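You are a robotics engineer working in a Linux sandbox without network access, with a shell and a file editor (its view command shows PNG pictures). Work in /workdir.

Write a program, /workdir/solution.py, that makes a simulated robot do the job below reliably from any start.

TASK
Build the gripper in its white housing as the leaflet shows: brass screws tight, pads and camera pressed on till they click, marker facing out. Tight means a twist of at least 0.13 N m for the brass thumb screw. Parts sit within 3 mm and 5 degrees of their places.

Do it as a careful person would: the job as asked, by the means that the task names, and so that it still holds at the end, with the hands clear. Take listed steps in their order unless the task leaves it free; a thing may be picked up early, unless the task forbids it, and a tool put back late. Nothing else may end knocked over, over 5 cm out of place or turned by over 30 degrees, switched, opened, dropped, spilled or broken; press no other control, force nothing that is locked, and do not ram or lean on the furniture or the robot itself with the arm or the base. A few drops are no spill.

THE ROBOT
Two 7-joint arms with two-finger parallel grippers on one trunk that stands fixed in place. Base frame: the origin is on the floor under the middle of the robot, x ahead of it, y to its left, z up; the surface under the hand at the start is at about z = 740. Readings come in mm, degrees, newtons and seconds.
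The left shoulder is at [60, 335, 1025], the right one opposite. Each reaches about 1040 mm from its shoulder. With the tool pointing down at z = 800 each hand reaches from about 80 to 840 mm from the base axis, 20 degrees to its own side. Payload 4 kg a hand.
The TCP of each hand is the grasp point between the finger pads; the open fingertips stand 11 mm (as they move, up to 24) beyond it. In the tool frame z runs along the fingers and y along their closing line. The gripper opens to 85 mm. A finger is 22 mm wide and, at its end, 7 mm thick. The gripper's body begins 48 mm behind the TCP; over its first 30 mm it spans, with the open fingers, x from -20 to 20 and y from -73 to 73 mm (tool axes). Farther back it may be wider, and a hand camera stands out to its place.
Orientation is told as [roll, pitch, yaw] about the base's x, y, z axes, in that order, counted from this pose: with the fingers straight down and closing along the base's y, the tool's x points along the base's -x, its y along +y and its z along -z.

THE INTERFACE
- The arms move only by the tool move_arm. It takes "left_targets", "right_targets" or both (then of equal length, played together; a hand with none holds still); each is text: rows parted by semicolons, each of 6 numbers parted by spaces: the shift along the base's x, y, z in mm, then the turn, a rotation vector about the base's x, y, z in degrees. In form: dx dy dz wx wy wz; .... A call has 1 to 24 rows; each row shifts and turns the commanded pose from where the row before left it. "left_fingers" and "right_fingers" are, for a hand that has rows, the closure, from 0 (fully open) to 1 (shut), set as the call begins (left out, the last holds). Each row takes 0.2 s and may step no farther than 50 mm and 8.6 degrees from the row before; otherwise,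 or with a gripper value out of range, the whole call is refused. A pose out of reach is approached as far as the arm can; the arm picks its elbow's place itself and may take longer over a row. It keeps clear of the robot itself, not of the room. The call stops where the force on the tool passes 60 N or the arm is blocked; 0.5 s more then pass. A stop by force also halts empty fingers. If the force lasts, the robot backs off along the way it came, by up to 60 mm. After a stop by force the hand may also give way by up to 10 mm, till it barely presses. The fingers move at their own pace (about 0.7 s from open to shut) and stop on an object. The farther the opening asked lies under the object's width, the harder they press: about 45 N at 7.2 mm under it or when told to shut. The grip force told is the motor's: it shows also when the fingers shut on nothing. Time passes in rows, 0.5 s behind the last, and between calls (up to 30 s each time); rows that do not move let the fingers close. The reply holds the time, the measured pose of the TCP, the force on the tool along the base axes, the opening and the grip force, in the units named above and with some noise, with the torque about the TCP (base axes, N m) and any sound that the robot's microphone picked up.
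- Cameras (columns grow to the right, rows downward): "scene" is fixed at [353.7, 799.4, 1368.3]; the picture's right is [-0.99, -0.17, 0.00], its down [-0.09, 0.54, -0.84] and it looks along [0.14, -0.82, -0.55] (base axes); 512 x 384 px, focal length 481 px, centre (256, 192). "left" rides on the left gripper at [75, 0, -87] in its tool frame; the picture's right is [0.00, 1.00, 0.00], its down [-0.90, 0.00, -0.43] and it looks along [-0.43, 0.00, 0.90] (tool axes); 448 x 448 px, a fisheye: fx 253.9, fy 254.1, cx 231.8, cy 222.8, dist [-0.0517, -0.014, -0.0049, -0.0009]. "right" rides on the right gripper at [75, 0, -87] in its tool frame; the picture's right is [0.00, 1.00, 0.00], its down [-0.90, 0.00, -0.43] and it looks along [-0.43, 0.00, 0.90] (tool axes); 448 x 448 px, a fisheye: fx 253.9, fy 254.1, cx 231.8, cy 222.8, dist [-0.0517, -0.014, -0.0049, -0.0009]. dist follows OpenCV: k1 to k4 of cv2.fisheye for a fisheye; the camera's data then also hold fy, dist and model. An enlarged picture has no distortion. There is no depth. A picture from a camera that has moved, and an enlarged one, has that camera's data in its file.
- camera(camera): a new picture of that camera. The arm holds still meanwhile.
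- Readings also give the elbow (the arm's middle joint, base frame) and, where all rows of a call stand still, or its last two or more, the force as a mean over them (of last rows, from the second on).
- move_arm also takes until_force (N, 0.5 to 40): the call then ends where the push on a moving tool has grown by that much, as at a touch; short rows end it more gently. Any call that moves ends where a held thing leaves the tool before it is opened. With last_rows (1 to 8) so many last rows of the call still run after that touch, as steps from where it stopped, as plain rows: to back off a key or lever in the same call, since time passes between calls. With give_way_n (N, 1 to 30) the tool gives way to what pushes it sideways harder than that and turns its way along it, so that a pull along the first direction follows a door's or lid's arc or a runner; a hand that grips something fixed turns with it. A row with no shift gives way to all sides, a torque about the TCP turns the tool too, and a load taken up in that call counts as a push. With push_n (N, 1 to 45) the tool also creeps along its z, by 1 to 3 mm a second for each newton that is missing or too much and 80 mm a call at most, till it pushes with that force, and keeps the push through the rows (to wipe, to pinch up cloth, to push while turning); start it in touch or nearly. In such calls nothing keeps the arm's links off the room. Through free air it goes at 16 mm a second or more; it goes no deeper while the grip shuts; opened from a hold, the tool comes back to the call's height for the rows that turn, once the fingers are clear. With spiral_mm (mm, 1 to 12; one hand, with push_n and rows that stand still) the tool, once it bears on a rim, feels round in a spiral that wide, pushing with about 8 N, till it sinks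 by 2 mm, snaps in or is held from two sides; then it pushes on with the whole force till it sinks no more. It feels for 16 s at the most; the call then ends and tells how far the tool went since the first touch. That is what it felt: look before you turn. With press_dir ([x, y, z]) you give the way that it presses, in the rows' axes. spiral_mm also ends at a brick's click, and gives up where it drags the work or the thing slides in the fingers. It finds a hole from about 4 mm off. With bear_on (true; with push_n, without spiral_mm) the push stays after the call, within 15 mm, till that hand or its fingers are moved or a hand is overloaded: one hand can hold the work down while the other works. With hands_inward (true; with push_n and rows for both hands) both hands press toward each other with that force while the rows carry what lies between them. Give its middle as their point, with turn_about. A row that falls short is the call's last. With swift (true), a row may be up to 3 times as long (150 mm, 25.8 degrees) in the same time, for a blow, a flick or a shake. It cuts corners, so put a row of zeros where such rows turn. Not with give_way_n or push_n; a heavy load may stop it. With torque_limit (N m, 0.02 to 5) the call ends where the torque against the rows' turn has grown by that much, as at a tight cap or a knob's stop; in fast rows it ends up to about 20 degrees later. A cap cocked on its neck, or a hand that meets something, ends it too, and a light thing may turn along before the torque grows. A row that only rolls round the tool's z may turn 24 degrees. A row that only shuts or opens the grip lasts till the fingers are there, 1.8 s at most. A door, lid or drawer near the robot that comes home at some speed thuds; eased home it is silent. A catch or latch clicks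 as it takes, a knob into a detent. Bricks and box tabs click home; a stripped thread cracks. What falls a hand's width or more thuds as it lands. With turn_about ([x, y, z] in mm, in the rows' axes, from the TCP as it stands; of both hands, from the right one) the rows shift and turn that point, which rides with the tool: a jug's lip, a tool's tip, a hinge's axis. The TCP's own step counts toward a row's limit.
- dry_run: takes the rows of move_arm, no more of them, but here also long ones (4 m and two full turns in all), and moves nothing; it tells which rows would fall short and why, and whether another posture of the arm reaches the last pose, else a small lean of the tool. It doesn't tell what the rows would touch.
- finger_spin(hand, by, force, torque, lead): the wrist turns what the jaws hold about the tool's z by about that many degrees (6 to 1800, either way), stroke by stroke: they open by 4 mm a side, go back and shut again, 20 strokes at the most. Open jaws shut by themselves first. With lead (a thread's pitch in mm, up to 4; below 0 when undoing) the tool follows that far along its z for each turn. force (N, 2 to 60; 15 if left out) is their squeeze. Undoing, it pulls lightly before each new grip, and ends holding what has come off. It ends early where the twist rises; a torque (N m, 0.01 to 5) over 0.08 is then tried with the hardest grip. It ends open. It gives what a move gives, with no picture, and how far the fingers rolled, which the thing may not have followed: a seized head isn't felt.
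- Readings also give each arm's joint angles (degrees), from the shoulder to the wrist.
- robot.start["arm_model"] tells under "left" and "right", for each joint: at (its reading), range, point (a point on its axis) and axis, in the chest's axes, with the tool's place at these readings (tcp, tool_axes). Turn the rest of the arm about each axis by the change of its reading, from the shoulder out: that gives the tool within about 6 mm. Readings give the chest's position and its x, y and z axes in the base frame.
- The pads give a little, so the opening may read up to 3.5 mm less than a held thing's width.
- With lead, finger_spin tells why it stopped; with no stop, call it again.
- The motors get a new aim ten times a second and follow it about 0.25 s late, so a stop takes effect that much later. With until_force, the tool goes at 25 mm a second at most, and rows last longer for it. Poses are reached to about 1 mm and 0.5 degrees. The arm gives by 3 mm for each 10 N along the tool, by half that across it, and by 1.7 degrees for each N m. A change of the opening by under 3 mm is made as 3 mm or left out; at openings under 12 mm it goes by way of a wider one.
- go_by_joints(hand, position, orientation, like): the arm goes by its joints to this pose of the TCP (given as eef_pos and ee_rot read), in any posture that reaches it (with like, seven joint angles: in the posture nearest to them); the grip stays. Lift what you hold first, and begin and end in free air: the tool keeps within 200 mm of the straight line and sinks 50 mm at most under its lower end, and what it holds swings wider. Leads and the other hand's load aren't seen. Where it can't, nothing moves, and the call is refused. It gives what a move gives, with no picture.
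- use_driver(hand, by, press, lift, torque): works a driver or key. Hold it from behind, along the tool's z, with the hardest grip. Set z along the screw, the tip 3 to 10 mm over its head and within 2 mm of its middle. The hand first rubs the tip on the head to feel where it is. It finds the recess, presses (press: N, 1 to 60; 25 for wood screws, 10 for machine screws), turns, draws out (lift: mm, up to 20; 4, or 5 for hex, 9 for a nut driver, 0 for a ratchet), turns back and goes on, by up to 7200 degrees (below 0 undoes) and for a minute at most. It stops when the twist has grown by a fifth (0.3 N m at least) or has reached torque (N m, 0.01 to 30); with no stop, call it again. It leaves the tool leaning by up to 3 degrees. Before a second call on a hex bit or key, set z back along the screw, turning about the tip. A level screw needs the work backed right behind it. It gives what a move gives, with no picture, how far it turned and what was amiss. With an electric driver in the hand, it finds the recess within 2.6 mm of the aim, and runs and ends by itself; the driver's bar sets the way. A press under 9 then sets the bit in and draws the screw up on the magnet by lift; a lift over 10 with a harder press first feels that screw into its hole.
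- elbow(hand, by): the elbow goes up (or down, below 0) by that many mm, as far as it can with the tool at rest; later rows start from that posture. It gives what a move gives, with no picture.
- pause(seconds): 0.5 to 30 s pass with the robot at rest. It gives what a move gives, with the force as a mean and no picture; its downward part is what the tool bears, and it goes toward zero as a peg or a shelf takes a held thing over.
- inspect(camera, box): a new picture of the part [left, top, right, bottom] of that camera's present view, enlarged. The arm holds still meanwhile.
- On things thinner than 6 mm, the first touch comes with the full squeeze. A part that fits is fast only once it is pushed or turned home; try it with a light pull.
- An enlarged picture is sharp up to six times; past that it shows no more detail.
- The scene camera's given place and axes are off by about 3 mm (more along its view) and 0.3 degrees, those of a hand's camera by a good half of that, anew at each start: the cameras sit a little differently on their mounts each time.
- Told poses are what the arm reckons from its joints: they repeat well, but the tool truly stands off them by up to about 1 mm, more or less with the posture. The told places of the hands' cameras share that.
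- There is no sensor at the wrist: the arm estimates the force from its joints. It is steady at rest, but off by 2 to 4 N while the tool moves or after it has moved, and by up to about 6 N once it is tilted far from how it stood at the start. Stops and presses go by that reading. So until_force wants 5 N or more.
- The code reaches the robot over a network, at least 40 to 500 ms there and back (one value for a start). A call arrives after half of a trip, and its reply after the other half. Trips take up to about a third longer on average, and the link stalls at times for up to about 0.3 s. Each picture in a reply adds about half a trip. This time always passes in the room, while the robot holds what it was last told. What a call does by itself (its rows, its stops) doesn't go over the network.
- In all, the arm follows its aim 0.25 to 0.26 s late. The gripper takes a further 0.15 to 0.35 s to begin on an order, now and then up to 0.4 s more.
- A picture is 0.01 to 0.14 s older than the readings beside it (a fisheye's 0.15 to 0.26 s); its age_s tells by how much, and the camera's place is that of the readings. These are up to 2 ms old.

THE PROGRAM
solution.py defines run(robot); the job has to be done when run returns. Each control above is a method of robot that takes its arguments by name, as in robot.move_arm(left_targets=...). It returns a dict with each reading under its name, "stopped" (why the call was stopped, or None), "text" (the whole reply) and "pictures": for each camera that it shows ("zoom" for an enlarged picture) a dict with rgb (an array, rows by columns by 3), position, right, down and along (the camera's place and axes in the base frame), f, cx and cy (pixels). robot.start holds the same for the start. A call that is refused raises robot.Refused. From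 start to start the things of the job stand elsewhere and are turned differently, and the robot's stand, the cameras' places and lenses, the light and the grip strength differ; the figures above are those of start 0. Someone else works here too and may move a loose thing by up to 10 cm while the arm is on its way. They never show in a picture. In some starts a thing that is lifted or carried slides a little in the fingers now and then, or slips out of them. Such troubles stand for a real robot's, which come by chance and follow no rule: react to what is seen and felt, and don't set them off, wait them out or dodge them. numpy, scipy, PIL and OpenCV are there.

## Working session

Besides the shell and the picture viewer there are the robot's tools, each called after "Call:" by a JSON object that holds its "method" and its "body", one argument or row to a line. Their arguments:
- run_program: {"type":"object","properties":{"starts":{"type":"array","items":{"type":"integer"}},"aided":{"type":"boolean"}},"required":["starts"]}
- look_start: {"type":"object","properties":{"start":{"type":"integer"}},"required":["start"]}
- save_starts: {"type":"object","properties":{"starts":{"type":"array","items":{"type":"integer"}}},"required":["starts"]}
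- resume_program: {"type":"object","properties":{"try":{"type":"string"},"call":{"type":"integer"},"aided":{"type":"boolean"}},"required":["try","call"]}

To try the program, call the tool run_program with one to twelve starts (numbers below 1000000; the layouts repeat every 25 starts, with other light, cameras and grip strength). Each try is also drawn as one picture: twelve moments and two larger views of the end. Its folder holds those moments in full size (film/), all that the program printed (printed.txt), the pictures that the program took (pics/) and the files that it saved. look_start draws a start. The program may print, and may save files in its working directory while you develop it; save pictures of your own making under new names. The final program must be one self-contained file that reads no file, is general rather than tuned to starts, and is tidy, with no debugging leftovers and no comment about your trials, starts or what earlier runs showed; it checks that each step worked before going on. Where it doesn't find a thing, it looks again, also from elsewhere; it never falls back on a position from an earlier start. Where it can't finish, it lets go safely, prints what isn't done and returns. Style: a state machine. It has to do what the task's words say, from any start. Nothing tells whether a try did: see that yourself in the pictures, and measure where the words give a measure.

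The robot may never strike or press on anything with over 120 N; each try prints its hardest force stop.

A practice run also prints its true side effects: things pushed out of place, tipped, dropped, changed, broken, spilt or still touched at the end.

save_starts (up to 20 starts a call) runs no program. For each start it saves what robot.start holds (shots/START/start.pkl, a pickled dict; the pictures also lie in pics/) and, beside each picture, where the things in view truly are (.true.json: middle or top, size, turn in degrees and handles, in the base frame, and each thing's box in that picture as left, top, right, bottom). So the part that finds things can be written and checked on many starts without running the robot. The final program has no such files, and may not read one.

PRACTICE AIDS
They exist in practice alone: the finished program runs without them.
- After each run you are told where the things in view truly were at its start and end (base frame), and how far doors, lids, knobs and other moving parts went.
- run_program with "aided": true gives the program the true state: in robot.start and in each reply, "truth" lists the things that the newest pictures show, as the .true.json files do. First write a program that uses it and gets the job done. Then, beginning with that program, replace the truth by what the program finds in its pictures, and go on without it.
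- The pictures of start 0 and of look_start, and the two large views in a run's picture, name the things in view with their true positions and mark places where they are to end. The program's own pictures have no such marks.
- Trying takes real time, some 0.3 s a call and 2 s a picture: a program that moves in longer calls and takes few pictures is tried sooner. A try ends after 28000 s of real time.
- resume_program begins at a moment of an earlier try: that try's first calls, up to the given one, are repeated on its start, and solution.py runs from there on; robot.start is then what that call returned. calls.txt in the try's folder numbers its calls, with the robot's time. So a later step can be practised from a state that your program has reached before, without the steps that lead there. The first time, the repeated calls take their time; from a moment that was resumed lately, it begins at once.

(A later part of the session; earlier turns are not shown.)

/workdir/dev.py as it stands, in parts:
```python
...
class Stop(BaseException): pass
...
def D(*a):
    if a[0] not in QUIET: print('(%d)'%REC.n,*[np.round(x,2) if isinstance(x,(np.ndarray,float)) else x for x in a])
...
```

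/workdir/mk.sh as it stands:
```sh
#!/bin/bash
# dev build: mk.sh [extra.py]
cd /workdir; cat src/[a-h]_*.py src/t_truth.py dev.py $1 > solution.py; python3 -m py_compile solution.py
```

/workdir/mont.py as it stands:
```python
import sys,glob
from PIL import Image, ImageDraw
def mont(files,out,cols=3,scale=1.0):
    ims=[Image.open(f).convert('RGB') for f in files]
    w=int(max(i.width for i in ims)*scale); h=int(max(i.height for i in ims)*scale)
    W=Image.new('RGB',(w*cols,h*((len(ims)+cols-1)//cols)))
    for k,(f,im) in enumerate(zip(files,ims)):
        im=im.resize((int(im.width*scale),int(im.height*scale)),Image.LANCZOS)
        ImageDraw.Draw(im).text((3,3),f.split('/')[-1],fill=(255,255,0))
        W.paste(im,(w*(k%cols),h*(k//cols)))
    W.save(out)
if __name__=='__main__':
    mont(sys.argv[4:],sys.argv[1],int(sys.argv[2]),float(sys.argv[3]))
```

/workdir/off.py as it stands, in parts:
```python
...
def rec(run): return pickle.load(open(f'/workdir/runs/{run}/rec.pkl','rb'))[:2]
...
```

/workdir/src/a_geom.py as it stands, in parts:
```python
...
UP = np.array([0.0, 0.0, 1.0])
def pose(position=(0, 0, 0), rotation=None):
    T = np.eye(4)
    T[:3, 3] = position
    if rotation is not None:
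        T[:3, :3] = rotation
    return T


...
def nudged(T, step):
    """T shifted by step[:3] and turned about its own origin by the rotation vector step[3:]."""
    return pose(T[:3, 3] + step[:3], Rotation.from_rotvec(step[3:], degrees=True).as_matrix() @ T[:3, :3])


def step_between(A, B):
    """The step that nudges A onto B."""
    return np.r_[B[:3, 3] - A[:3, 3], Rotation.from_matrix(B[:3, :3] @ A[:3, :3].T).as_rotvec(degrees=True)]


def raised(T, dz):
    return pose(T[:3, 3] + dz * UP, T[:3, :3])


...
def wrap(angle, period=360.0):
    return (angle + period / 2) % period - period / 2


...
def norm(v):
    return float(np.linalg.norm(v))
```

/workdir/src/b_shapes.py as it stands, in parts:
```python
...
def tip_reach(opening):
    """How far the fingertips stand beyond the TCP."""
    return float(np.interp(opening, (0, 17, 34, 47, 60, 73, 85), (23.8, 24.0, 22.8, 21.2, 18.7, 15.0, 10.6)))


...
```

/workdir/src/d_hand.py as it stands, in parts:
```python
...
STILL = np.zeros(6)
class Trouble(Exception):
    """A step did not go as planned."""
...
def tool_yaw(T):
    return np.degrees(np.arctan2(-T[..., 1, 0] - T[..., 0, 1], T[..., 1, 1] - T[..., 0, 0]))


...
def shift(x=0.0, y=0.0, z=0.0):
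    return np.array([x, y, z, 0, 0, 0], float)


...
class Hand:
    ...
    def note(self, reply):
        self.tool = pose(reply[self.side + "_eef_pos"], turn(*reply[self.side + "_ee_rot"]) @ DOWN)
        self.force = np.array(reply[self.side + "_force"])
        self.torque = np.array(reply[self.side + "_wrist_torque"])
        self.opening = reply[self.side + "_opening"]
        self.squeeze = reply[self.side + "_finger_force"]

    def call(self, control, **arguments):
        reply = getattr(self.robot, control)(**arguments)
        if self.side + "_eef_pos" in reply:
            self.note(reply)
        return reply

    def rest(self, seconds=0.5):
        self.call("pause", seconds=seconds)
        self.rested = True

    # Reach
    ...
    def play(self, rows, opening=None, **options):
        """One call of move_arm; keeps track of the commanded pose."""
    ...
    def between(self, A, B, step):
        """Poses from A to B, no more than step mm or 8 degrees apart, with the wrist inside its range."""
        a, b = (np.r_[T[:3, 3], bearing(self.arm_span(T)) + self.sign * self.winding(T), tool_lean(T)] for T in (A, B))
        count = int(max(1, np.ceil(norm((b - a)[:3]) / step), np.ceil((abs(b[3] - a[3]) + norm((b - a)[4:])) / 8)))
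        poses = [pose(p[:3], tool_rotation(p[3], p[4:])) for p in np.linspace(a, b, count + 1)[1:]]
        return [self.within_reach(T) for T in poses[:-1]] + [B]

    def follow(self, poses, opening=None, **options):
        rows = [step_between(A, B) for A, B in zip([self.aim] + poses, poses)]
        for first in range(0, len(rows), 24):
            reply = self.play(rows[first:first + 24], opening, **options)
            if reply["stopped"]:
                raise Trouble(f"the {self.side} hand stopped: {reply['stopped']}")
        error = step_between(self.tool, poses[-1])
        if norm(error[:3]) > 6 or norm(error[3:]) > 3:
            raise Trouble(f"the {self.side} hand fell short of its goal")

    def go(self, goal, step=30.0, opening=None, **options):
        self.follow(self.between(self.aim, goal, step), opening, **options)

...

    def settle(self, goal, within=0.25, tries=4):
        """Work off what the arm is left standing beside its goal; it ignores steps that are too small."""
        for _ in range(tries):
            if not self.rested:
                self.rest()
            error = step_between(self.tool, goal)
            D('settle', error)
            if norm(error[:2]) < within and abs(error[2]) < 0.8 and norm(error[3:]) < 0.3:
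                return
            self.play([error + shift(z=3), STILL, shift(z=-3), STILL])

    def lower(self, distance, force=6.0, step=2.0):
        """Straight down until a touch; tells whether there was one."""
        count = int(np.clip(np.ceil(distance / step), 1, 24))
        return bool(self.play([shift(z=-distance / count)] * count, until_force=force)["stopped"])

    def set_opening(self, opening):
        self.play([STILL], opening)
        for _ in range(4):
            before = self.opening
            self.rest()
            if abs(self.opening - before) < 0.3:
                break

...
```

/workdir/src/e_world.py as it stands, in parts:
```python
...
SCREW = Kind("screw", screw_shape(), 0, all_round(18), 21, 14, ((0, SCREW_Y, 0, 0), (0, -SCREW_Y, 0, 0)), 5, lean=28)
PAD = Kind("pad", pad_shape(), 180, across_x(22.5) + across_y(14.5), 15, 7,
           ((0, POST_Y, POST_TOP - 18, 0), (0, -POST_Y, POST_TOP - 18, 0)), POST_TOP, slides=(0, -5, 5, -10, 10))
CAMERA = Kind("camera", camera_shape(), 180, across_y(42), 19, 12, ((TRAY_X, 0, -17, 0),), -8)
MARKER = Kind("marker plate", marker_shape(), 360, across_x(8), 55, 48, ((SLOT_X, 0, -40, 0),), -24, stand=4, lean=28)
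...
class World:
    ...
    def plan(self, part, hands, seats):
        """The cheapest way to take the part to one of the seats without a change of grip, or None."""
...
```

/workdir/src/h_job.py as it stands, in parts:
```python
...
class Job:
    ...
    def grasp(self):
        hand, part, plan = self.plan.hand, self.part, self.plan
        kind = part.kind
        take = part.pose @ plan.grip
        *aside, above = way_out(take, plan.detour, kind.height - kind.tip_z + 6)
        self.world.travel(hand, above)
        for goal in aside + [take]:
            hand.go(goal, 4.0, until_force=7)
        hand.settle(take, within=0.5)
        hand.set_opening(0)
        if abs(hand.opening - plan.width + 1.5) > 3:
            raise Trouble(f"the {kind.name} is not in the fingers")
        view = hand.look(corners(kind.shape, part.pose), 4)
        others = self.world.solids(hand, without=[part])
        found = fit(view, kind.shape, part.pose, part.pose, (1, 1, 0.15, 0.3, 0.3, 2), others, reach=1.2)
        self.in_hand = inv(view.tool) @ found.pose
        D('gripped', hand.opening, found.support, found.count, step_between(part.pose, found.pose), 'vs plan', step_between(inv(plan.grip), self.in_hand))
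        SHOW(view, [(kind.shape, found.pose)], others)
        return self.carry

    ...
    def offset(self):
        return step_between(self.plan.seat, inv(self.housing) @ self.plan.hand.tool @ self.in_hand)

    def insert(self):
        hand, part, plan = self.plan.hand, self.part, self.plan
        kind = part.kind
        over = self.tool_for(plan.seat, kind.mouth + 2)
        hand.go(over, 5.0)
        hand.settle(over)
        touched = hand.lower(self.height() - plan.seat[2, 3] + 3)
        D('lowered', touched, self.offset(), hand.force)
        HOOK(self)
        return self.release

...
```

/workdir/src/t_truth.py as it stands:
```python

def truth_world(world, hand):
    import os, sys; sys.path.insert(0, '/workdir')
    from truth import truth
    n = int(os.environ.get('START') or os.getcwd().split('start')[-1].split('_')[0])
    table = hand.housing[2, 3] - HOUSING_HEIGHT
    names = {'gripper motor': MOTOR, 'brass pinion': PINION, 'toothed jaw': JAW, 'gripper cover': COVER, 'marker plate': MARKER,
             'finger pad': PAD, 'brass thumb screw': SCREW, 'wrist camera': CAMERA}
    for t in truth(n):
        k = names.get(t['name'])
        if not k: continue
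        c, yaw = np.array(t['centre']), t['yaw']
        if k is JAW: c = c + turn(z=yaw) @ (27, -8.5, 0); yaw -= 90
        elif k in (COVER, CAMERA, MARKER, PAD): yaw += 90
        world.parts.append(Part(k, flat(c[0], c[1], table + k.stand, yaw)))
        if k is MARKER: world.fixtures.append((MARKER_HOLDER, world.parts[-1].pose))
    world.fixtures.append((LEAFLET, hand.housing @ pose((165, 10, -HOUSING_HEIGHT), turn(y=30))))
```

Call:
{"method": "resume_program", "body": {
  "try": "014_start7",
  "call": 313
}}

```text
start 7: the program ran to its end; ended at 683 s after 80 calls; force stops 0; side effects: none; picture: runs/016_start7/film.png
truly, at the start (base frame, mm): gripper motor middle [691.0, 102.0, 764.0], turned 80.0 degrees; brass pinion middle [708.0, -61.0, 750.0], turned 146.0 degrees; toothed jaw middle [559.0, 191.0, 773.0], turned 171.0 degrees; toothed jaw middle [479.0, 161.0, 773.0], turned 106.0 degrees; gripper cover middle [679.0, -194.0, 754.0], turned -83.0 degrees; marker plate middle [535.0, 4.0, 774.0], turned -93.0 degrees; finger pad middle [462.0, -26.0, 751.0], turned 65.0 degrees; finger pad middle [388.0, -66.0, 751.0], turned 65.0 degrees; brass thumb screw middle [480.0, -275.0, 753.0], turned 178.0 degrees; brass thumb screw middle [415.0, -272.0, 753.0], turned -13.0 degrees; wrist camera middle [673.0, 194.0, 753.0], turned 69.0 degrees; cover screw holder middle [585.0, -200.0, 747.0], turned -90.0 degrees; white home button middle [505.0, 355.0, 747.0], turned -90.0 degrees; cover rest middle [679.0, -194.0, 746.0], turned -83.0 degrees; marker tile middle [575.0, 385.0, 747.0], turned -78.0 degrees; black grip button middle [505.0, 415.0, 747.0], turned -90.0 degrees
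truly, at the end (base frame, mm): gripper motor middle [615.0, -20.0, 800.0], turned 0.0 degrees; brass pinion middle [615.0, -20.0, 818.0], turned -178.0 degrees; toothed jaw middle [623.0, -29.0, 841.0], turned -91.0 degrees; toothed jaw middle [607.0, -11.0, 841.0], turned 91.0 degrees; gripper cover middle [615.0, -20.0, 821.0], turned -90.0 degrees; marker plate middle [535.0, 4.0, 774.0], turned -93.0 degrees; finger pad middle [462.0, -26.0, 751.0], turned 65.0 degrees; finger pad middle [388.0, -66.0, 751.0], turned 65.0 degrees; brass thumb screw middle [615.0, -92.0, 826.0], turned 178.0 degrees; brass thumb screw middle [415.0, -272.0, 753.0], turned -13.0 degrees; wrist camera middle [673.0, 194.0, 753.0], turned 69.0 degrees; cover screw holder middle [585.0, -200.0, 747.0], turned -90.0 degrees; cover rest middle [679.0, -194.0, 746.0], turned -83.0 degrees; marker plate holder middle [535.0, 4.0, 747.0], turned -93.0 degrees; gripper leaflet middle [895.0, 27.0, 873.0], turned -90.0 degrees; green run button middle [505.0, 475.0, 747.0], turned -90.0 degrees
(320) 1 10 29.5 [ 0.05  0.1   0.   -0.02 -0.07] twist 0.17 0.07
(328) 1 10 29.9 [0.16 0.26 0.2  0.21 0.15] twist 0.11 0.05
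(336) 2 5 29.8 [ 0.04  0.08  0.03  0.03 -0.01] twist 0.09 0.04
(344) 2 10 29.8 [0.11 0.25 0.2  0.19 0.13] twist 0.12 0.07
(352) 4 5 29.8 [0.06 0.14 0.1  0.09 0.03] twist 0.11 0.07
(360) 4 5 29.9 [0.1  0.25 0.22 0.17 0.13] twist 0.12 0.09
(368) 0.5 10 29.5 [0.17 0.26 0.23 0.21 0.15] twist 0.11 0.08
(376) 0.5 10 30.0 [0.01 0.18 0.17 0.16 0.09] twist 0.09 0.08
(384) 8 3 29.3 [0.09 0.12 0.06 0.04 0.07] twist 0.05 -0.01
(392) 8 3 30.1 [ 0.05  0.06  0.01  0.03 -0.14] twist 0.2 0.15
STOP
real 82 s, cpu 0 s
```

```bash
cd /workdir && cat > x.py <<'E'
RESUME=('014_start7',218); QUIET=('settle','STATE')
def insert(job):
    REC.base=313
    h=job.plan.hand; h.note(REC.start); h.aim=h.tool.copy()
    for tq in (0.5,0.3,0.2,0.15):
        y=tool_yaw(h.tool)
        r=h.call('finger_spin',hand=h.side,by=40,force=60,torque=tq); D('yaw',y,tool_yaw(h.tool),r['clock'],h.squeeze)
        h.aim=h.tool.copy(); h.play([np.array([0,0,0,0,0,wrap(y-tool_yaw(h.tool))/6])]*6)
    h.set_opening(0); f0=h.force[2]; out=[]
    for i in range(8):
        h.play([shift(z=1.5)]); out.append('%.1f %.1f'%(h.tool[2,3],h.force[2]-f0))
    print(out,h.opening)
    raise Stop()
Job.insert=insert
E
./mk.sh x.py
```

```text
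(no output)
```

Call:
{"method": "resume_program", "body": {
  "try": "014_start7",
  "call": 313
}}

```text
start 7: the program ran to its end; ended at 625 s after 18 calls; force stops 0; side effects: none; picture: runs/017_start7/film.png
truly, at the start (base frame, mm): gripper motor middle [691.0, 102.0, 764.0], turned 80.0 degrees; brass pinion middle [708.0, -61.0, 750.0], turned 146.0 degrees; toothed jaw middle [559.0, 191.0, 773.0], turned 171.0 degrees; toothed jaw middle [479.0, 161.0, 773.0], turned 106.0 degrees; gripper cover middle [679.0, -194.0, 754.0], turned -83.0 degrees; marker plate middle [535.0, 4.0, 774.0], turned -93.0 degrees; finger pad middle [462.0, -26.0, 751.0], turned 65.0 degrees; finger pad middle [388.0, -66.0, 751.0], turned 65.0 degrees; brass thumb screw middle [480.0, -275.0, 753.0], turned 178.0 degrees; brass thumb screw middle [415.0, -272.0, 753.0], turned -13.0 degrees; wrist camera middle [673.0, 194.0, 753.0], turned 69.0 degrees; cover screw holder middle [585.0, -200.0, 747.0], turned -90.0 degrees; white home button middle [505.0, 355.0, 747.0], turned -90.0 degrees; cover rest middle [679.0, -194.0, 746.0], turned -83.0 degrees; marker tile middle [575.0, 385.0, 747.0], turned -78.0 degrees; black grip button middle [505.0, 415.0, 747.0], turned -90.0 degrees
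truly, at the end (base frame, mm): gripper motor middle [615.0, -20.0, 800.0], turned 0.0 degrees; brass pinion middle [615.0, -20.0, 818.0], turned -178.0 degrees; toothed jaw middle [623.0, -29.0, 841.0], turned -91.0 degrees; toothed jaw middle [607.0, -11.0, 841.0], turned 91.0 degrees; gripper cover middle [615.0, -20.0, 821.0], turned -90.0 degrees; marker plate middle [535.0, 4.0, 774.0], turned -93.0 degrees; finger pad middle [462.0, -26.0, 751.0], turned 65.0 degrees; finger pad middle [388.0, -66.0, 751.0], turned 65.0 degrees; brass thumb screw middle [615.0, -92.0, 826.0], turned -176.0 degrees; brass thumb screw middle [415.0, -272.0, 753.0], turned -13.0 degrees; wrist camera middle [673.0, 194.0, 753.0], turned 69.0 degrees; cover screw holder middle [585.0, -200.0, 747.0], turned -90.0 degrees; cover rest middle [679.0, -194.0, 746.0], turned -83.0 degrees; marker plate holder middle [535.0, 4.0, 747.0], turned -93.0 degrees; gripper leaflet middle [895.0, 27.0, 873.0], turned -90.0 degrees; green run button middle [505.0, 475.0, 747.0], turned -90.0 degrees
   [314] finger {'hand': 'right', 'by': 40, 'force': 60, 'torque': 0.5} [615.9, -92.7, 856.8] [0.2, 0.8, 0.2] 27.5 fingers rolled: 40.0 | strokes: 1
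(314) yaw -34.9 -74.6 579.2 0.0
   [316] finger {'hand': 'right', 'by': 40, 'force': 60, 'torque': 0.3} [616.1, -93.4, 857.1] [0.4, -0.3, -0.1] 27.5 fingers rolled: 40.0 | strokes: 1
(316) yaw -35.0 -75.3 587.6 0.0
   [318] finger {'hand': 'right', 'by': 40, 'force': 60, 'torque': 0.2} [616.1, -93.2, 857.3] [-1.2, -0.5, 0.2] 26.7 fingers rolled: 40.0 | strokes: 1
(318) yaw -34.6 -74.7 597.2 0.1
   [320] finger {'hand': 'right', 'by': 40, 'force': 60, 'torque': 0.15} [616.5, -93.4, 857.3] [-0.4, 0.1, 0.3] 26.7 fingers rolled: 2.0 | strokes: 2 | stopped: the twist at the wrist rose to the torque asked for
(320) yaw -34.4 -44.5 612.5 0.1
   [331] move_a {} [617.4, -92.9, 871.1] [0.3, -0.1, 1.6] 0.0 stopped in row 1 (right hand): the held thing left the tool; the commanded pose is now the measured one
['857.1 -4.0', '857.1 -7.3', '857.1 -12.6', '857.1 -14.7', '857.2 -17.3', '857.8 -17.9', '860.1 -18.0', '871.1 1.4'] 0.0
STOP
real 38 s, cpu 0 s
```

```bash
cd /workdir && python3 - <<'E'
p='/workdir/src/d_hand.py'; s=open(p).read()
a=s.index('    def settle'); b=s.index('    def lower')
s=s[:a]+s[b:]
s=s.replace('''        self.call("pause", seconds=seconds)
        self.rested = True
''','''        """Lets the arm come to rest; when it is free, that also shows where it was last told to be."""
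        self.call("pause", seconds=seconds)
        if not self.rested and norm(self.force) < 5:
            error = step_between(self.aim, self.tool)
            self.aim = nudged(self.aim, error * (0.8 if norm(error[:3]) > 1.5 else 0.3))
        self.rested = True
''')
open(p,'w').write(s)
p='/workdir/src/h_job.py'; s=open(p).read()
s=s.replace("        hand.settle(take, within=0.5)\n","").replace("        hand.settle(over)\n","")
open(p,'w').write(s)
E
cat > x.py <<'E'
RESUME=('011_start7',200,'choose'); QUIET=('settle','STATE')
ORDER=tuple(k for k in ORDER if k is not SCREW)
def HOOK(job):
    h=job.plan.hand; k=job.part.kind
    if k in(PAD,CAMERA,MARKER):
        for f in (6,10,14):
            h.lower(8,force=f,step=1); D('more',f,job.offset(),h.force)
E
./mk.sh x.py
```

```text
(no output)
```

Call:
{"method": "resume_program", "body": {
  "try": "011_start7",
  "call": 200
}}

```text
start 7: the program crashed; ended at 379 s after 22 calls; force stops 0; side effects: none; picture: runs/018_start7/film.png
truly, at the start (base frame, mm): gripper motor middle [691.0, 102.0, 764.0], turned 80.0 degrees; brass pinion middle [708.0, -61.0, 750.0], turned 146.0 degrees; toothed jaw middle [559.0, 191.0, 773.0], turned 171.0 degrees; toothed jaw middle [479.0, 161.0, 773.0], turned 106.0 degrees; gripper cover middle [679.0, -194.0, 754.0], turned -83.0 degrees; marker plate middle [535.0, 4.0, 774.0], turned -93.0 degrees; finger pad middle [462.0, -26.0, 751.0], turned 65.0 degrees; finger pad middle [388.0, -66.0, 751.0], turned 65.0 degrees; brass thumb screw middle [480.0, -275.0, 753.0], turned 178.0 degrees; brass thumb screw middle [415.0, -272.0, 753.0], turned -13.0 degrees; wrist camera middle [673.0, 194.0, 753.0], turned 69.0 degrees; cover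 screw holder middle [585.0, -200.0, 747.0], turned -90.0 degrees; white home button middle [505.0, 355.0, 747.0], turned -90.0 degrees; cover rest middle [679.0, -194.0, 746.0], turned -83.0 degrees; marker tile middle [575.0, 385.0, 747.0], turned -78.0 degrees; black grip button middle [505.0, 415.0, 747.0], turned -90.0 degrees
truly, at the end (base frame, mm): gripper motor middle [616.0, -20.0, 800.0], turned 0.0 degrees; brass pinion middle [615.0, -20.0, 818.0], turned -178.0 degrees; toothed jaw middle [623.0, -29.0, 841.0], turned -91.0 degrees; toothed jaw middle [607.0, -11.0, 841.0], turned 90.0 degrees; gripper cover middle [615.0, -20.0, 821.0], turned -90.0 degrees; marker plate middle [535.0, 4.0, 774.0], turned -93.0 degrees; finger pad middle [615.0, 16.0, 868.0], turned 90.0 degrees; finger pad middle [388.0, -66.0, 751.0], turned 65.0 degrees; brass thumb screw middle [480.0, -275.0, 753.0], turned 178.0 degrees; brass thumb screw middle [415.0, -272.0, 753.0], turned -13.0 degrees; wrist camera middle [673.0, 194.0, 753.0], turned 69.0 degrees; marker plate holder middle [535.0, 4.0, 747.0], turned -93.0 degrees; cover screw holder middle [585.0, -200.0, 747.0], turned -90.0 degrees; cover rest middle [679.0, -194.0, 746.0], turned -83.0 degrees; gripper leaflet middle [895.0, 27.0, 873.0], turned -90.0 degrees; black ring light middle [470.0, -487.0, 747.0], turned -90.0 degrees
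(200) plan left 0.08 -0.0 [ 0.  36.  37.5] 180.0 [ 0.    0.   30.97] -0.0 0.0
(204) close look 1.01 0.89 73 0.81 [-0.63  0.3  -1.67  0.01  0.02  0.18]
(209) gripped 14.0 0.67 30 [-0.08  0.91 -0.7  -0.76 -1.69  0.45] vs plan [-0.59 -0.3   0.94 -0.2   1.73 -0.45]
(213) in hand 0.8 30 [-0.25 -0.04  0.47  0.01  0.1  -0.  ]
(214) anchor 0.95 59 [-0.5   0.49  0.04  0.   -0.    0.04]
(216) lowered False [ 1.18 -0.71  0.34 -0.16 -0.2   0.03] [0.5 0.9 6.5]
   [217] move_a {'until_force': 6} [617.0, 15.7, 887.6] [1.8, 0.2, 1.8] 14.3 stopped in row 7 (left hand): touch
(217) more 6 [ 1.49 -0.97  0.44 -0.26 -0.4   0.14] [1.8 0.2 1.8]
   [218] move_a {'until_force': 10} [617.0, 15.7, 887.6] [1.1, 0.3, 2.4] 14.3 stopped in row 8 (left hand): touch
(218) more 10 [ 1.32 -0.8   0.44  0.04 -0.1   0.13] [1.1 0.3 2.4]
(219) more 14 [ 1.54 -1.01  0.03 -0.16 -0.5   0.13] [ 0.7  1.3 12.6]
real 30 s, cpu 1 s
Traceback (most recent call last):
  File "solution.py", line 1341, in run
    job=Job.__new__(Job); job.__dict__.update(FRESH()); job.__dict__.update(_load(b)); job.run(getattr(job,name))
                                                                                       ~~~~~~~^^^^^^^^^^^^^^^^^^^
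  File "solution.py", line 1111, in run
    state = state()
  File "solution.py", line 1242, in release
    hand.go(hand.within_reach(raised(hand.aim, part.kind.height - part.kind.tip_z + 15)), 8.0)
    ~~~~~~~^^^^^^^^^^^^^^^^^^^^^^^^^^^^^^^^^^^^^^^^^^^^^^^^^^^^^^^^^^^^^^^^^^^^^^^^^^^^^^^^^^^
  File "solution.py", line 778, in go
    self.follow(self.between(self.aim, goal, step), opening, **options)
    ~~~~~~~~~~~^^^^^^^^^^^^^^^^^^^^^^^^^^^^^^^^^^^^^^^^^^^^^^^^^^^^^^^^
  File "solution.py", line 775, in follow
    raise Trouble(f"the {self.side} hand fell short of its goal")
<run_path>.Trouble: the left hand fell short of its goal
```

```bash
cd /workdir && python3 - <<'E'
import sys; sys.path.insert(0,'/workdir')
from off import *
s,log=rec('018_start7')
for i,(n,k,r) in enumerate(log):
    if i>=14: print(i+201,n,str(k)[:150],r['left_eef_pos'],r['left_force'],r['left_opening'],[x for x in r.keys() if not x.startswith(('left','right','chest'))] if i==15 else '')
print(log[-1][2]['text'][-500:])
E
python3 mont.py my/m1.png 4 0.36 runs/018_start7/ov/*.jpg
```

```text
215 move_arm {'left_targets': '-0.098 0.095 -4.004 0.005 0.007 0.005; -0.098 0.095 -4.004 0.005 0.007 0.005; -0.098 0.095 -4.004 0.005 0.007 0.005; -0.098 0.095 -4 [616.4, 16.0, 907.6] [1.9, 0.8, 1.6] 14.3 
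216 move_arm {'left_targets': '0.000 0.000 -1.954 0.000 0.000 0.000; 0.000 0.000 -1.954 0.000 0.000 0.000; 0.000 0.000 -1.954 0.000 0.000 0.000; 0.000 0.000 -1.954 [616.8, 15.9, 887.5] [0.5, 0.9, 6.5] 14.3 ['stopped', 'text', 'clock', 'pictures']
217 move_arm {'left_targets': '0.000 0.000 -1.000 0.000 0.000 0.000; 0.000 0.000 -1.000 0.000 0.000 0.000; 0.000 0.000 -1.000 0.000 0.000 0.000; 0.000 0.000 -1.000 [617.0, 15.7, 887.6] [1.8, 0.2, 1.8] 14.3 
218 move_arm {'left_targets': '0.000 0.000 -1.000 0.000 0.000 0.000; 0.000 0.000 -1.000 0.000 0.000 0.000; 0.000 0.000 -1.000 0.000 0.000 0.000; 0.000 0.000 -1.000 [617.0, 15.7, 887.6] [1.1, 0.3, 2.4] 14.3 
219 move_arm {'left_targets': '0.000 0.000 -1.000 0.000 0.000 0.000; 0.000 0.000 -1.000 0.000 0.000 0.000; 0.000 0.000 -1.000 0.000 0.000 0.000; 0.000 0.000 -1.000 [617.0, 15.6, 887.2] [0.7, 1.3, 12.6] 14.3 
220 move_arm {'left_targets': '0.000 0.000 0.000 0.000 0.000 0.000', 'left_fingers': 0.7470588235294118} [616.6, 15.6, 887.4] [2.0, 0.3, 1.1] 21.6 
221 pause {'seconds': 0.5} [616.6, 15.6, 887.5] [1.9, 0.3, 1.1] 21.6 
222 move_arm {'left_targets': '0.000 0.000 7.500 0.000 0.000 -0.000; 0.000 0.000 7.500 0.000 0.000 0.000; 0.000 0.000 7.500 0.000 0.000 0.000; 0.000 0.000 7.500 -0 [615.7, 16.2, 909.0] [1.9, 0.8, 0.4] 21.6 
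, 4.4, 81.4, -31.0]
left_elbow: [363.9, 181.0, 1273.9]
right_eef_pos: [379.9, -468.7, 1059.3]
right_ee_rot: [0.2, 0.0, -89.9]
right_force: [0.4, 0.4, 0.2]
right_wrist_torque: [-0.13, 0.03, 0.18]
right_opening: 65.6
right_finger_force: 0.1
right_joint angles: [-31.8, 6.1, -9.0, 97.7, 0.9, 76.1, 112.7]
right_elbow: [94.0, -358.0, 1443.1]
left joints allow a turn about the tool's z of: [220.0, -160.0]
chest position: [0.0, 0.1, 1024.8]
chest axes: [[1.0, 0.0, 0.0], [0.0, 1.0, 0.0], [0.0, 0.0, 1.0]]
```

View /workdir/my/m1.png

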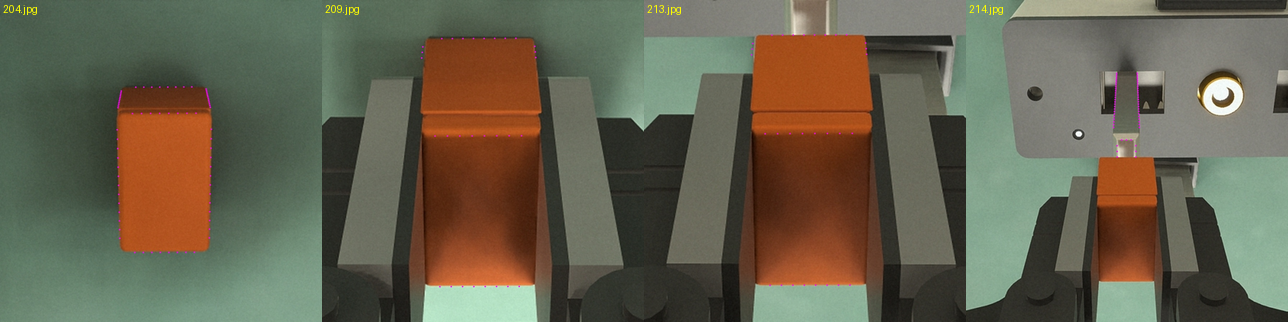

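```bash
cd /workdir && python3 - <<'E'
p='/workdir/src/d_hand.py'; s=open(p).read()
s=s.replace('''        error = step_between(self.aim, self.tool)
        if reply["stopped"] or "push_n" in options or norm(error[:3]) > 3 or norm(error[3:]) > 1.5:
            self.aim = self.tool.copy()
''','''        if reply["stopped"] or "push_n" in options or "out of reach" in reply["text"]:
            self.aim = self.tool.copy()
''')
s=s.replace('''        rows = [step_between(A, B) for A, B in zip([self.aim] + poses, poses)]
        for first in range(0, len(rows), 24):
            reply = self.play(rows[first:first + 24], opening, **options)
            if reply["stopped"]:
                raise Trouble(f"the {self.side} hand stopped: {reply['stopped']}")
        error = step_between(self.tool, poses[-1])
        if norm(error[:3]) > 6 or norm(error[3:]) > 3:
            raise Trouble(f"the {self.side} hand fell short of its goal")
''','''        """Moves through the poses, and makes up for it once if the hand ends beside the last."""
        for _ in range(2):
            rows = [step_between(A, B) for A, B in zip([self.aim] + poses, poses)]
            for first in range(0, len(rows), 24):
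                reply = self.play(rows[first:first + 24], opening, **options)
                if reply["stopped"]:
                    raise Trouble(f"the {self.side} hand stopped: {reply['stopped']}")
                if "out of reach" in reply["text"]:
                    raise Trouble(f"the {self.side} hand can't reach its goal")
            error = step_between(self.tool, poses[-1])
            if norm(error[:3]) < 3 and norm(error[3:]) < 2:
                return
            D('made up', error)
            self.rest()
            self.aim = self.tool.copy()
            poses = self.between(self.aim, poses[-1], 10.0)
        raise Trouble(f"the {self.side} hand is held off its goal")
''')
open(p,'w').write(s)
E
cat > x.py <<'E'
RESUME=('011_start7',200,'choose'); QUIET=('settle','STATE')
ORDER=tuple(k for k in ORDER if k is not SCREW)
def HOOK(job):
    h=job.plan.hand; k=job.part.kind
    if k in(CAMERA,MARKER):
        h.lower(12,force=7,step=1); D('more',job.offset(),h.force)
_rel=Job.release
def release(job):
    h=job.plan.hand; k=job.part.kind; T=h.tool@job.in_hand
    _rel(job)
    if k in(PAD,CAMERA):
        op=0 if k is PAD else 35
        h.set_opening(op)
        top=pose(T[:3,3]+UP*((22 if k is PAD else 25)+3)-tip_reach(op)*h.aim[:3,2],h.aim[:3,:3])
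        h.go(top,5); h.lower(8); D('on top',h.tool[2,3]-top[2,3]+3)
        for f in (12,20,28):
            h.play([STILL]*4,push_n=f,press_dir=[0,0,-1]); D('pushed',f,h.tool[2,3]-top[2,3]+3)
        h.go(raised(h.aim,15),5); D('up',step_between(h.aim,h.tool))
    return job.check
Job.release=release
E
./mk.sh x.py
```

```text
(no output)
```

Call:
{"method": "resume_program", "body": {
  "try": "011_start7",
  "call": 200
}}

```text
start 7: the program crashed; ended at 387 s after 30 calls; force stops 0; side effects: none; picture: runs/019_start7/film.png
truly, at the start (base frame, mm): gripper motor middle [691.0, 102.0, 764.0], turned 80.0 degrees; brass pinion middle [708.0, -61.0, 750.0], turned 146.0 degrees; toothed jaw middle [559.0, 191.0, 773.0], turned 171.0 degrees; toothed jaw middle [479.0, 161.0, 773.0], turned 106.0 degrees; gripper cover middle [679.0, -194.0, 754.0], turned -83.0 degrees; marker plate middle [535.0, 4.0, 774.0], turned -93.0 degrees; finger pad middle [462.0, -26.0, 751.0], turned 65.0 degrees; finger pad middle [388.0, -66.0, 751.0], turned 65.0 degrees; brass thumb screw middle [480.0, -275.0, 753.0], turned 178.0 degrees; brass thumb screw middle [415.0, -272.0, 753.0], turned -13.0 degrees; wrist camera middle [673.0, 194.0, 753.0], turned 69.0 degrees; cover screw holder middle [585.0, -200.0, 747.0], turned -90.0 degrees; white home button middle [505.0, 355.0, 747.0], turned -90.0 degrees; cover rest middle [679.0, -194.0, 746.0], turned -83.0 degrees; marker tile middle [575.0, 385.0, 747.0], turned -78.0 degrees; black grip button middle [505.0, 415.0, 747.0], turned -90.0 degrees
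truly, at the end (base frame, mm): gripper motor middle [616.0, -20.0, 800.0], turned 0.0 degrees; brass pinion middle [615.0, -20.0, 818.0], turned -178.0 degrees; toothed jaw middle [623.0, -29.0, 841.0], turned -91.0 degrees; toothed jaw middle [607.0, -11.0, 841.0], turned 90.0 degrees; gripper cover middle [615.0, -20.0, 821.0], turned -90.0 degrees; marker plate middle [535.0, 4.0, 774.0], turned -93.0 degrees; finger pad middle [616.0, 16.0, 867.0], turned 89.0 degrees; finger pad middle [388.0, -66.0, 751.0], turned 65.0 degrees; brass thumb screw middle [480.0, -275.0, 753.0], turned 178.0 degrees; brass thumb screw middle [415.0, -272.0, 753.0], turned -13.0 degrees; wrist camera middle [673.0, 194.0, 753.0], turned 69.0 degrees; marker plate holder middle [535.0, 4.0, 747.0], turned -93.0 degrees; cover screw holder middle [585.0, -200.0, 747.0], turned -90.0 degrees; cover rest middle [679.0, -194.0, 746.0], turned -83.0 degrees; gripper leaflet middle [895.0, 27.0, 873.0], turned -90.0 degrees; black ring light middle [470.0, -487.0, 747.0], turned -90.0 degrees
(200) plan left 0.08 -0.0 [ 0.  36.  37.5] 180.0 [ 0.    0.   30.97] -0.0 0.0
(204) close look 1.01 0.89 73 0.81 [-0.63  0.3  -1.67  0.01  0.02  0.18]
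(209) gripped 14.0 0.83 30 [-0.34  0.81 -0.48  0.25  0.52  0.33] vs plan [-0.83 -0.26  0.82 -0.24 -0.63 -0.27]
(213) in hand 0.8 30 [-0.12 -0.03  0.66  0.02  2.18 -0.03]
(214) anchor 0.91 57 [-0.45  0.47  0.03 -0.   -0.    0.02]
(216) lowered False [ 0.27  0.02  0.44  0.1  -0.34 -0.24] [0.2 0.5 4.7]
   [223] move_a {'until_force': 6.0} [614.7, 16.9, 902.5] [0.9, 1.1, 0.9] 0.0 stopped in row 4 (left hand): touch
(223) on top 1.0
(224) pushed 12 0.6
   [225] move_a {'push_n': 20, 'press_dir': [0, 0, -1]} [615.4, 16.5, 901.2] [-1.7, 3.1, 19.0] 0.0 heard: snap
(225) pushed 20 -0.3
(226) pushed 28 -0.3
(227) made up [ 0.3   0.   14.8  -0.3  -0.2  -0.31]
(229) made up [ 2.   -1.2   7.4  -0.3  -0.2   0.09]
real 36 s, cpu 1 s
Traceback (most recent call last):
  File "solution.py", line 1349, in run
    job=Job.__new__(Job); job.__dict__.update(FRESH()); job.__dict__.update(_load(b)); job.run(getattr(job,name))
                                                                                       ~~~~~~~^^^^^^^^^^^^^^^^^^^
  File "solution.py", line 1119, in run
    state = state()
  File "solution.py", line 1374, in release
    h.go(raised(h.aim,15),5); D('up',step_between(h.aim,h.tool))
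    ~~~~^^^^^^^^^^^^^^^^^^^^
  File "solution.py", line 786, in go
    self.follow(self.between(self.aim, goal, step), opening, **options)
    ~~~~~~~~~~~^^^^^^^^^^^^^^^^^^^^^^^^^^^^^^^^^^^^^^^^^^^^^^^^^^^^^^^^
  File "solution.py", line 783, in follow
    raise Trouble(f"the {self.side} hand is held off its goal")
<run_path>.Trouble: the left hand is held off its goal
```

```bash
cd /workdir && ls -la . src && cat mk.sh && cat dev.py && cat src/a_geom.py
```

```text
.:
total 176
drwxr-xr-x  9 agent agent  4096 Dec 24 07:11 .
drwxr-xr-x 22 root  root   4096 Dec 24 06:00 ..
drwxr-xr-x  2 agent agent  4096 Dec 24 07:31 __pycache__
-rw-r--r--  1 agent agent  2415 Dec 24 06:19 cal1.py
-rw-r--r--  1 agent agent  1369 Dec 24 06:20 cal2.py
-rw-r--r--  1 agent agent   578 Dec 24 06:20 cal3.py
-rw-r--r--  1 agent agent  1694 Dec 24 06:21 cal4.py
-rw-r--r--  1 agent agent  2641 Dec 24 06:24 common.py
-rw-r--r--  1 agent agent  3695 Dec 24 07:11 dev.py
-rw-r--r--  1 agent agent  3892 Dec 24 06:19 fitlib.py
-rw-r--r--  1 agent agent  1520 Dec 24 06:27 geo1.py
-rw-r--r--  1 agent agent  4830 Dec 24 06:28 geo2.py
-rw-r--r--  1 agent agent   647 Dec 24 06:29 geo3.py
-rwxr-xr-x  1 agent agent   148 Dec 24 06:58 mk.sh
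-rw-r--r--  1 agent agent   641 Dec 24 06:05 mont.py
drwxr-xr-x  3 agent agent  4096 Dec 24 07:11 my
-rw-r--r--  1 agent agent  2626 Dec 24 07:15 off.py
drwxr-xr-x  2 agent agent  4096 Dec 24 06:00 pics
-rw-r--r--  1 agent agent   714 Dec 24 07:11 replay.py
drwxr-xr-x 32 agent agent  4096 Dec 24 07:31 runs
drwxr-xr-x 14 agent agent  4096 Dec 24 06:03 shots
-rw-r--r--  1 agent agent 63173 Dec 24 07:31 solution.py
drwxr-xr-x  2 agent agent  4096 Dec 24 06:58 src
drwxr-xr-x  3 agent agent  4096 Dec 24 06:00 start0
-rw-r--r--  1 agent agent  1010 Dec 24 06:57 t_plan.py
-rw-r--r--  1 agent agent  2030 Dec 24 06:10 tools.py
-rw-r--r--  1 agent agent   260 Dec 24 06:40 truth.py
-rw-r--r--  1 agent agent   848 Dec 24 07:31 x.py

src:
total 88
drwxr-xr-x 2 agent agent  4096 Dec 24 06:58 .
drwxr-xr-x 9 agent agent  4096 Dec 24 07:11 ..
-rw-r--r-- 1 agent agent  1909 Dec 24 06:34 a_geom.py
-rw-r--r-- 1 agent agent 13815 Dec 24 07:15 b_shapes.py
-rw-r--r-- 1 agent agent 11280 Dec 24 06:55 c_vision.py
-rw-r--r-- 1 agent agent  9491 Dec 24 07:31 d_hand.py
-rw-r--r-- 1 agent agent  9845 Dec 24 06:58 e_world.py
-rw-r--r-- 1 agent agent  3023 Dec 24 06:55 f_calib.py
-rw-r--r-- 1 agent agent  8294 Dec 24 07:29 h_job.py
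-rw-r--r-- 1 agent agent   768 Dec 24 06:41 t_survey.py
-rw-r--r-- 1 agent agent   973 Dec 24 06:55 t_truth.py
#!/bin/bash
# dev build: mk.sh [extra.py]
cd /workdir; cat src/[a-h]_*.py src/t_truth.py dev.py $1 > solution.py; python3 -m py_compile solution.py
# ======================= DEV HARNESS =======================
import pickle as _pk, time as _time, os as _os, io as _io
class Stop(BaseException): pass
class Recorder:
    def __init__(s,robot,base=0,replay=None):
        s._r=robot; s.Refused=getattr(robot,'Refused',Exception); s.log=[]; s.base=base; s.replay=replay
        s.start=replay[0] if replay else robot.start
    @property
    def n(s): return s.base+len(s.log)
    def __getattr__(s,name):
        def f(**k):
            if s.replay:
                i=s.n-s.replay[2]
                if i>=len(s.replay[1]): raise Stop()
                nm,kk,r=s.replay[1][i]
                if nm!=name: print(f'replay diverged at call {s.n+1}: {nm} vs {name}'); raise Stop()
            else: r=getattr(s._r,name)(**k)
            s.log.append((name,k,r))
            if VERBOSE and name not in('inspect','pause','go_by_joints'):
                tail=[l for l in r['text'].split('\n') if not l.startswith(('left_','right_','chest','clock','left joints','right joints'))]
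                h='left' if ('left_targets' in k or k.get('hand')=='left') else 'right'
                t=' | '.join(tail).replace('the force on the tool changed by as much as was asked; the commanded pose now lies on the row\'s line, as far along as the tool got','touch')
                if tail or name!='move_arm': print('   [%d]'%s.n,name[:6],{a:b for a,b in k.items() if 'targets' not in a},r.get(h+'_eef_pos'),r.get(h+'_force'),r.get(h+'_opening'),t[:330])
            return r
        return f
VERBOSE=True; REC=None; RESUME=None; SNAPS={}; QUIET=()
def D(*a):
    if a[0] not in QUIET: print('(%d)'%REC.n,*[np.round(x,2) if isinstance(x,(np.ndarray,float)) else x for x in a])
def SHOW(view,things,others=None):
    im=cv2.resize(view.rgb,None,fx=2,fy=2,interpolation=cv2.INTER_CUBIC)
    for shape,T in things:
        pts,_=view.edges(shape,T,NOTHING if others is None else others)
        for u,v in view.project(apply(T,pts))*2+0.5: cv2.circle(im,(int(u*8),int(v*8)),14,(255,0,255),-1,cv2.LINE_AA,3)
    _os.makedirs('ov',exist_ok=True); cv2.imwrite('ov/%03d.jpg'%REC.n,im[...,::-1])
def HOOK(job): pass
np.set_printoptions(precision=2,suppress=True,linewidth=170)
def _named(): return {k:v for k,v in globals().items() if isinstance(v,(Kind,Shape)) and k.isupper()}
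def _dump(job):
    ids={id(v):k for k,v in _named().items()}; ids[id(REC)]='REC'
    class P(_pk.Pickler):
        def persistent_id(s,o):
            if isinstance(o,type) and globals().get(o.__name__) is o: return o.__name__
            return ids.get(id(o))
    b=_io.BytesIO(); P(b).dump(job.__dict__); return b.getvalue()
def _load(b):
    class U(_pk.Unpickler):
        def persistent_load(s,k): return globals()[k]
    return U(_io.BytesIO(b)).load()
def ON_STATE(job,state):
    SNAPS.setdefault(REC.n,[]).append((state.__name__,_dump(job)))
    D('STATE',state.__name__,job.part.kind.name if job.part else '')
def run(robot,replay=None):
    global REC
    t=_time.time(); c=_time.process_time()
    REC=Recorder(robot,RESUME[1] if RESUME else 0,replay)
    try:
        if RESUME:
            snaps=_pk.load(open(f'/workdir/runs/{RESUME[0]}/snaps.pkl','rb'))[RESUME[1]]
            name,b=[s for s in snaps if len(RESUME)<3 or s[0]==RESUME[2]][0]
            job=Job.__new__(Job); job.__dict__.update(FRESH()); job.__dict__.update(_load(b)); job.run(getattr(job,name))
        else: Job(REC).run()
    except Stop: print('STOP')
    finally:
        if not replay:
            _pk.dump((REC.start,REC.log,REC.base),open('rec.pkl','wb')); _pk.dump(SNAPS,open('snaps.pkl','wb'))
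        print('real %.0f s, cpu %.0f s'%(_time.time()-t,_time.process_time()-c))
def FRESH(): return {}
import functools
import itertools
from dataclasses import dataclass

import cv2
import numpy as np
from scipy import ndimage
from scipy.optimize import least_squares
from scipy.spatial.transform import Rotation

# ----------------------------------------------------------------------------------------------
# Poses are 4 x 4 matrices; lengths are in mm, angles in degrees.
# ----------------------------------------------------------------------------------------------

UP = np.array([0.0, 0.0, 1.0])


def pose(position=(0, 0, 0), rotation=None):
    T = np.eye(4)
    T[:3, 3] = position
    if rotation is not None:
        T[:3, :3] = rotation
    return T


def turn(x=0.0, y=0.0, z=0.0):
    """Rotation about the fixed x, y and z axes, in that order."""
    return Rotation.from_euler("xyz", [x, y, z], degrees=True).as_matrix()


def flat(x, y, z, yaw=0.0):
    return pose((x, y, z), turn(z=yaw))


def inv(T):
    return pose(-T[:3, :3].T @ T[:3, 3], T[:3, :3].T)


def apply(T, points):
    return np.asarray(points, float) @ T[:3, :3].T + T[:3, 3]


def nudged(T, step):
    """T shifted by step[:3] and turned about its own origin by the rotation vector step[3:]."""
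    return pose(T[:3, 3] + step[:3], Rotation.from_rotvec(step[3:], degrees=True).as_matrix() @ T[:3, :3])


def step_between(A, B):
    """The step that nudges A onto B."""
    return np.r_[B[:3, 3] - A[:3, 3], Rotation.from_matrix(B[:3, :3] @ A[:3, :3].T).as_rotvec(degrees=True)]


def raised(T, dz):
    return pose(T[:3, 3] + dz * UP, T[:3, :3])


def yaw_of(T):
    return np.degrees(np.arctan2(T[1, 0], T[0, 0]))


def tilt_of(T):
    return np.degrees(np.arccos(np.clip(T[2, 2], -1, 1)))


def wrap(angle, period=360.0):
    return (angle + period / 2) % period - period / 2


def unit(v):
    return v / np.maximum(np.linalg.norm(v, axis=-1, keepdims=True), 1e-9)


def norm(v):
    return float(np.linalg.norm(v))
```

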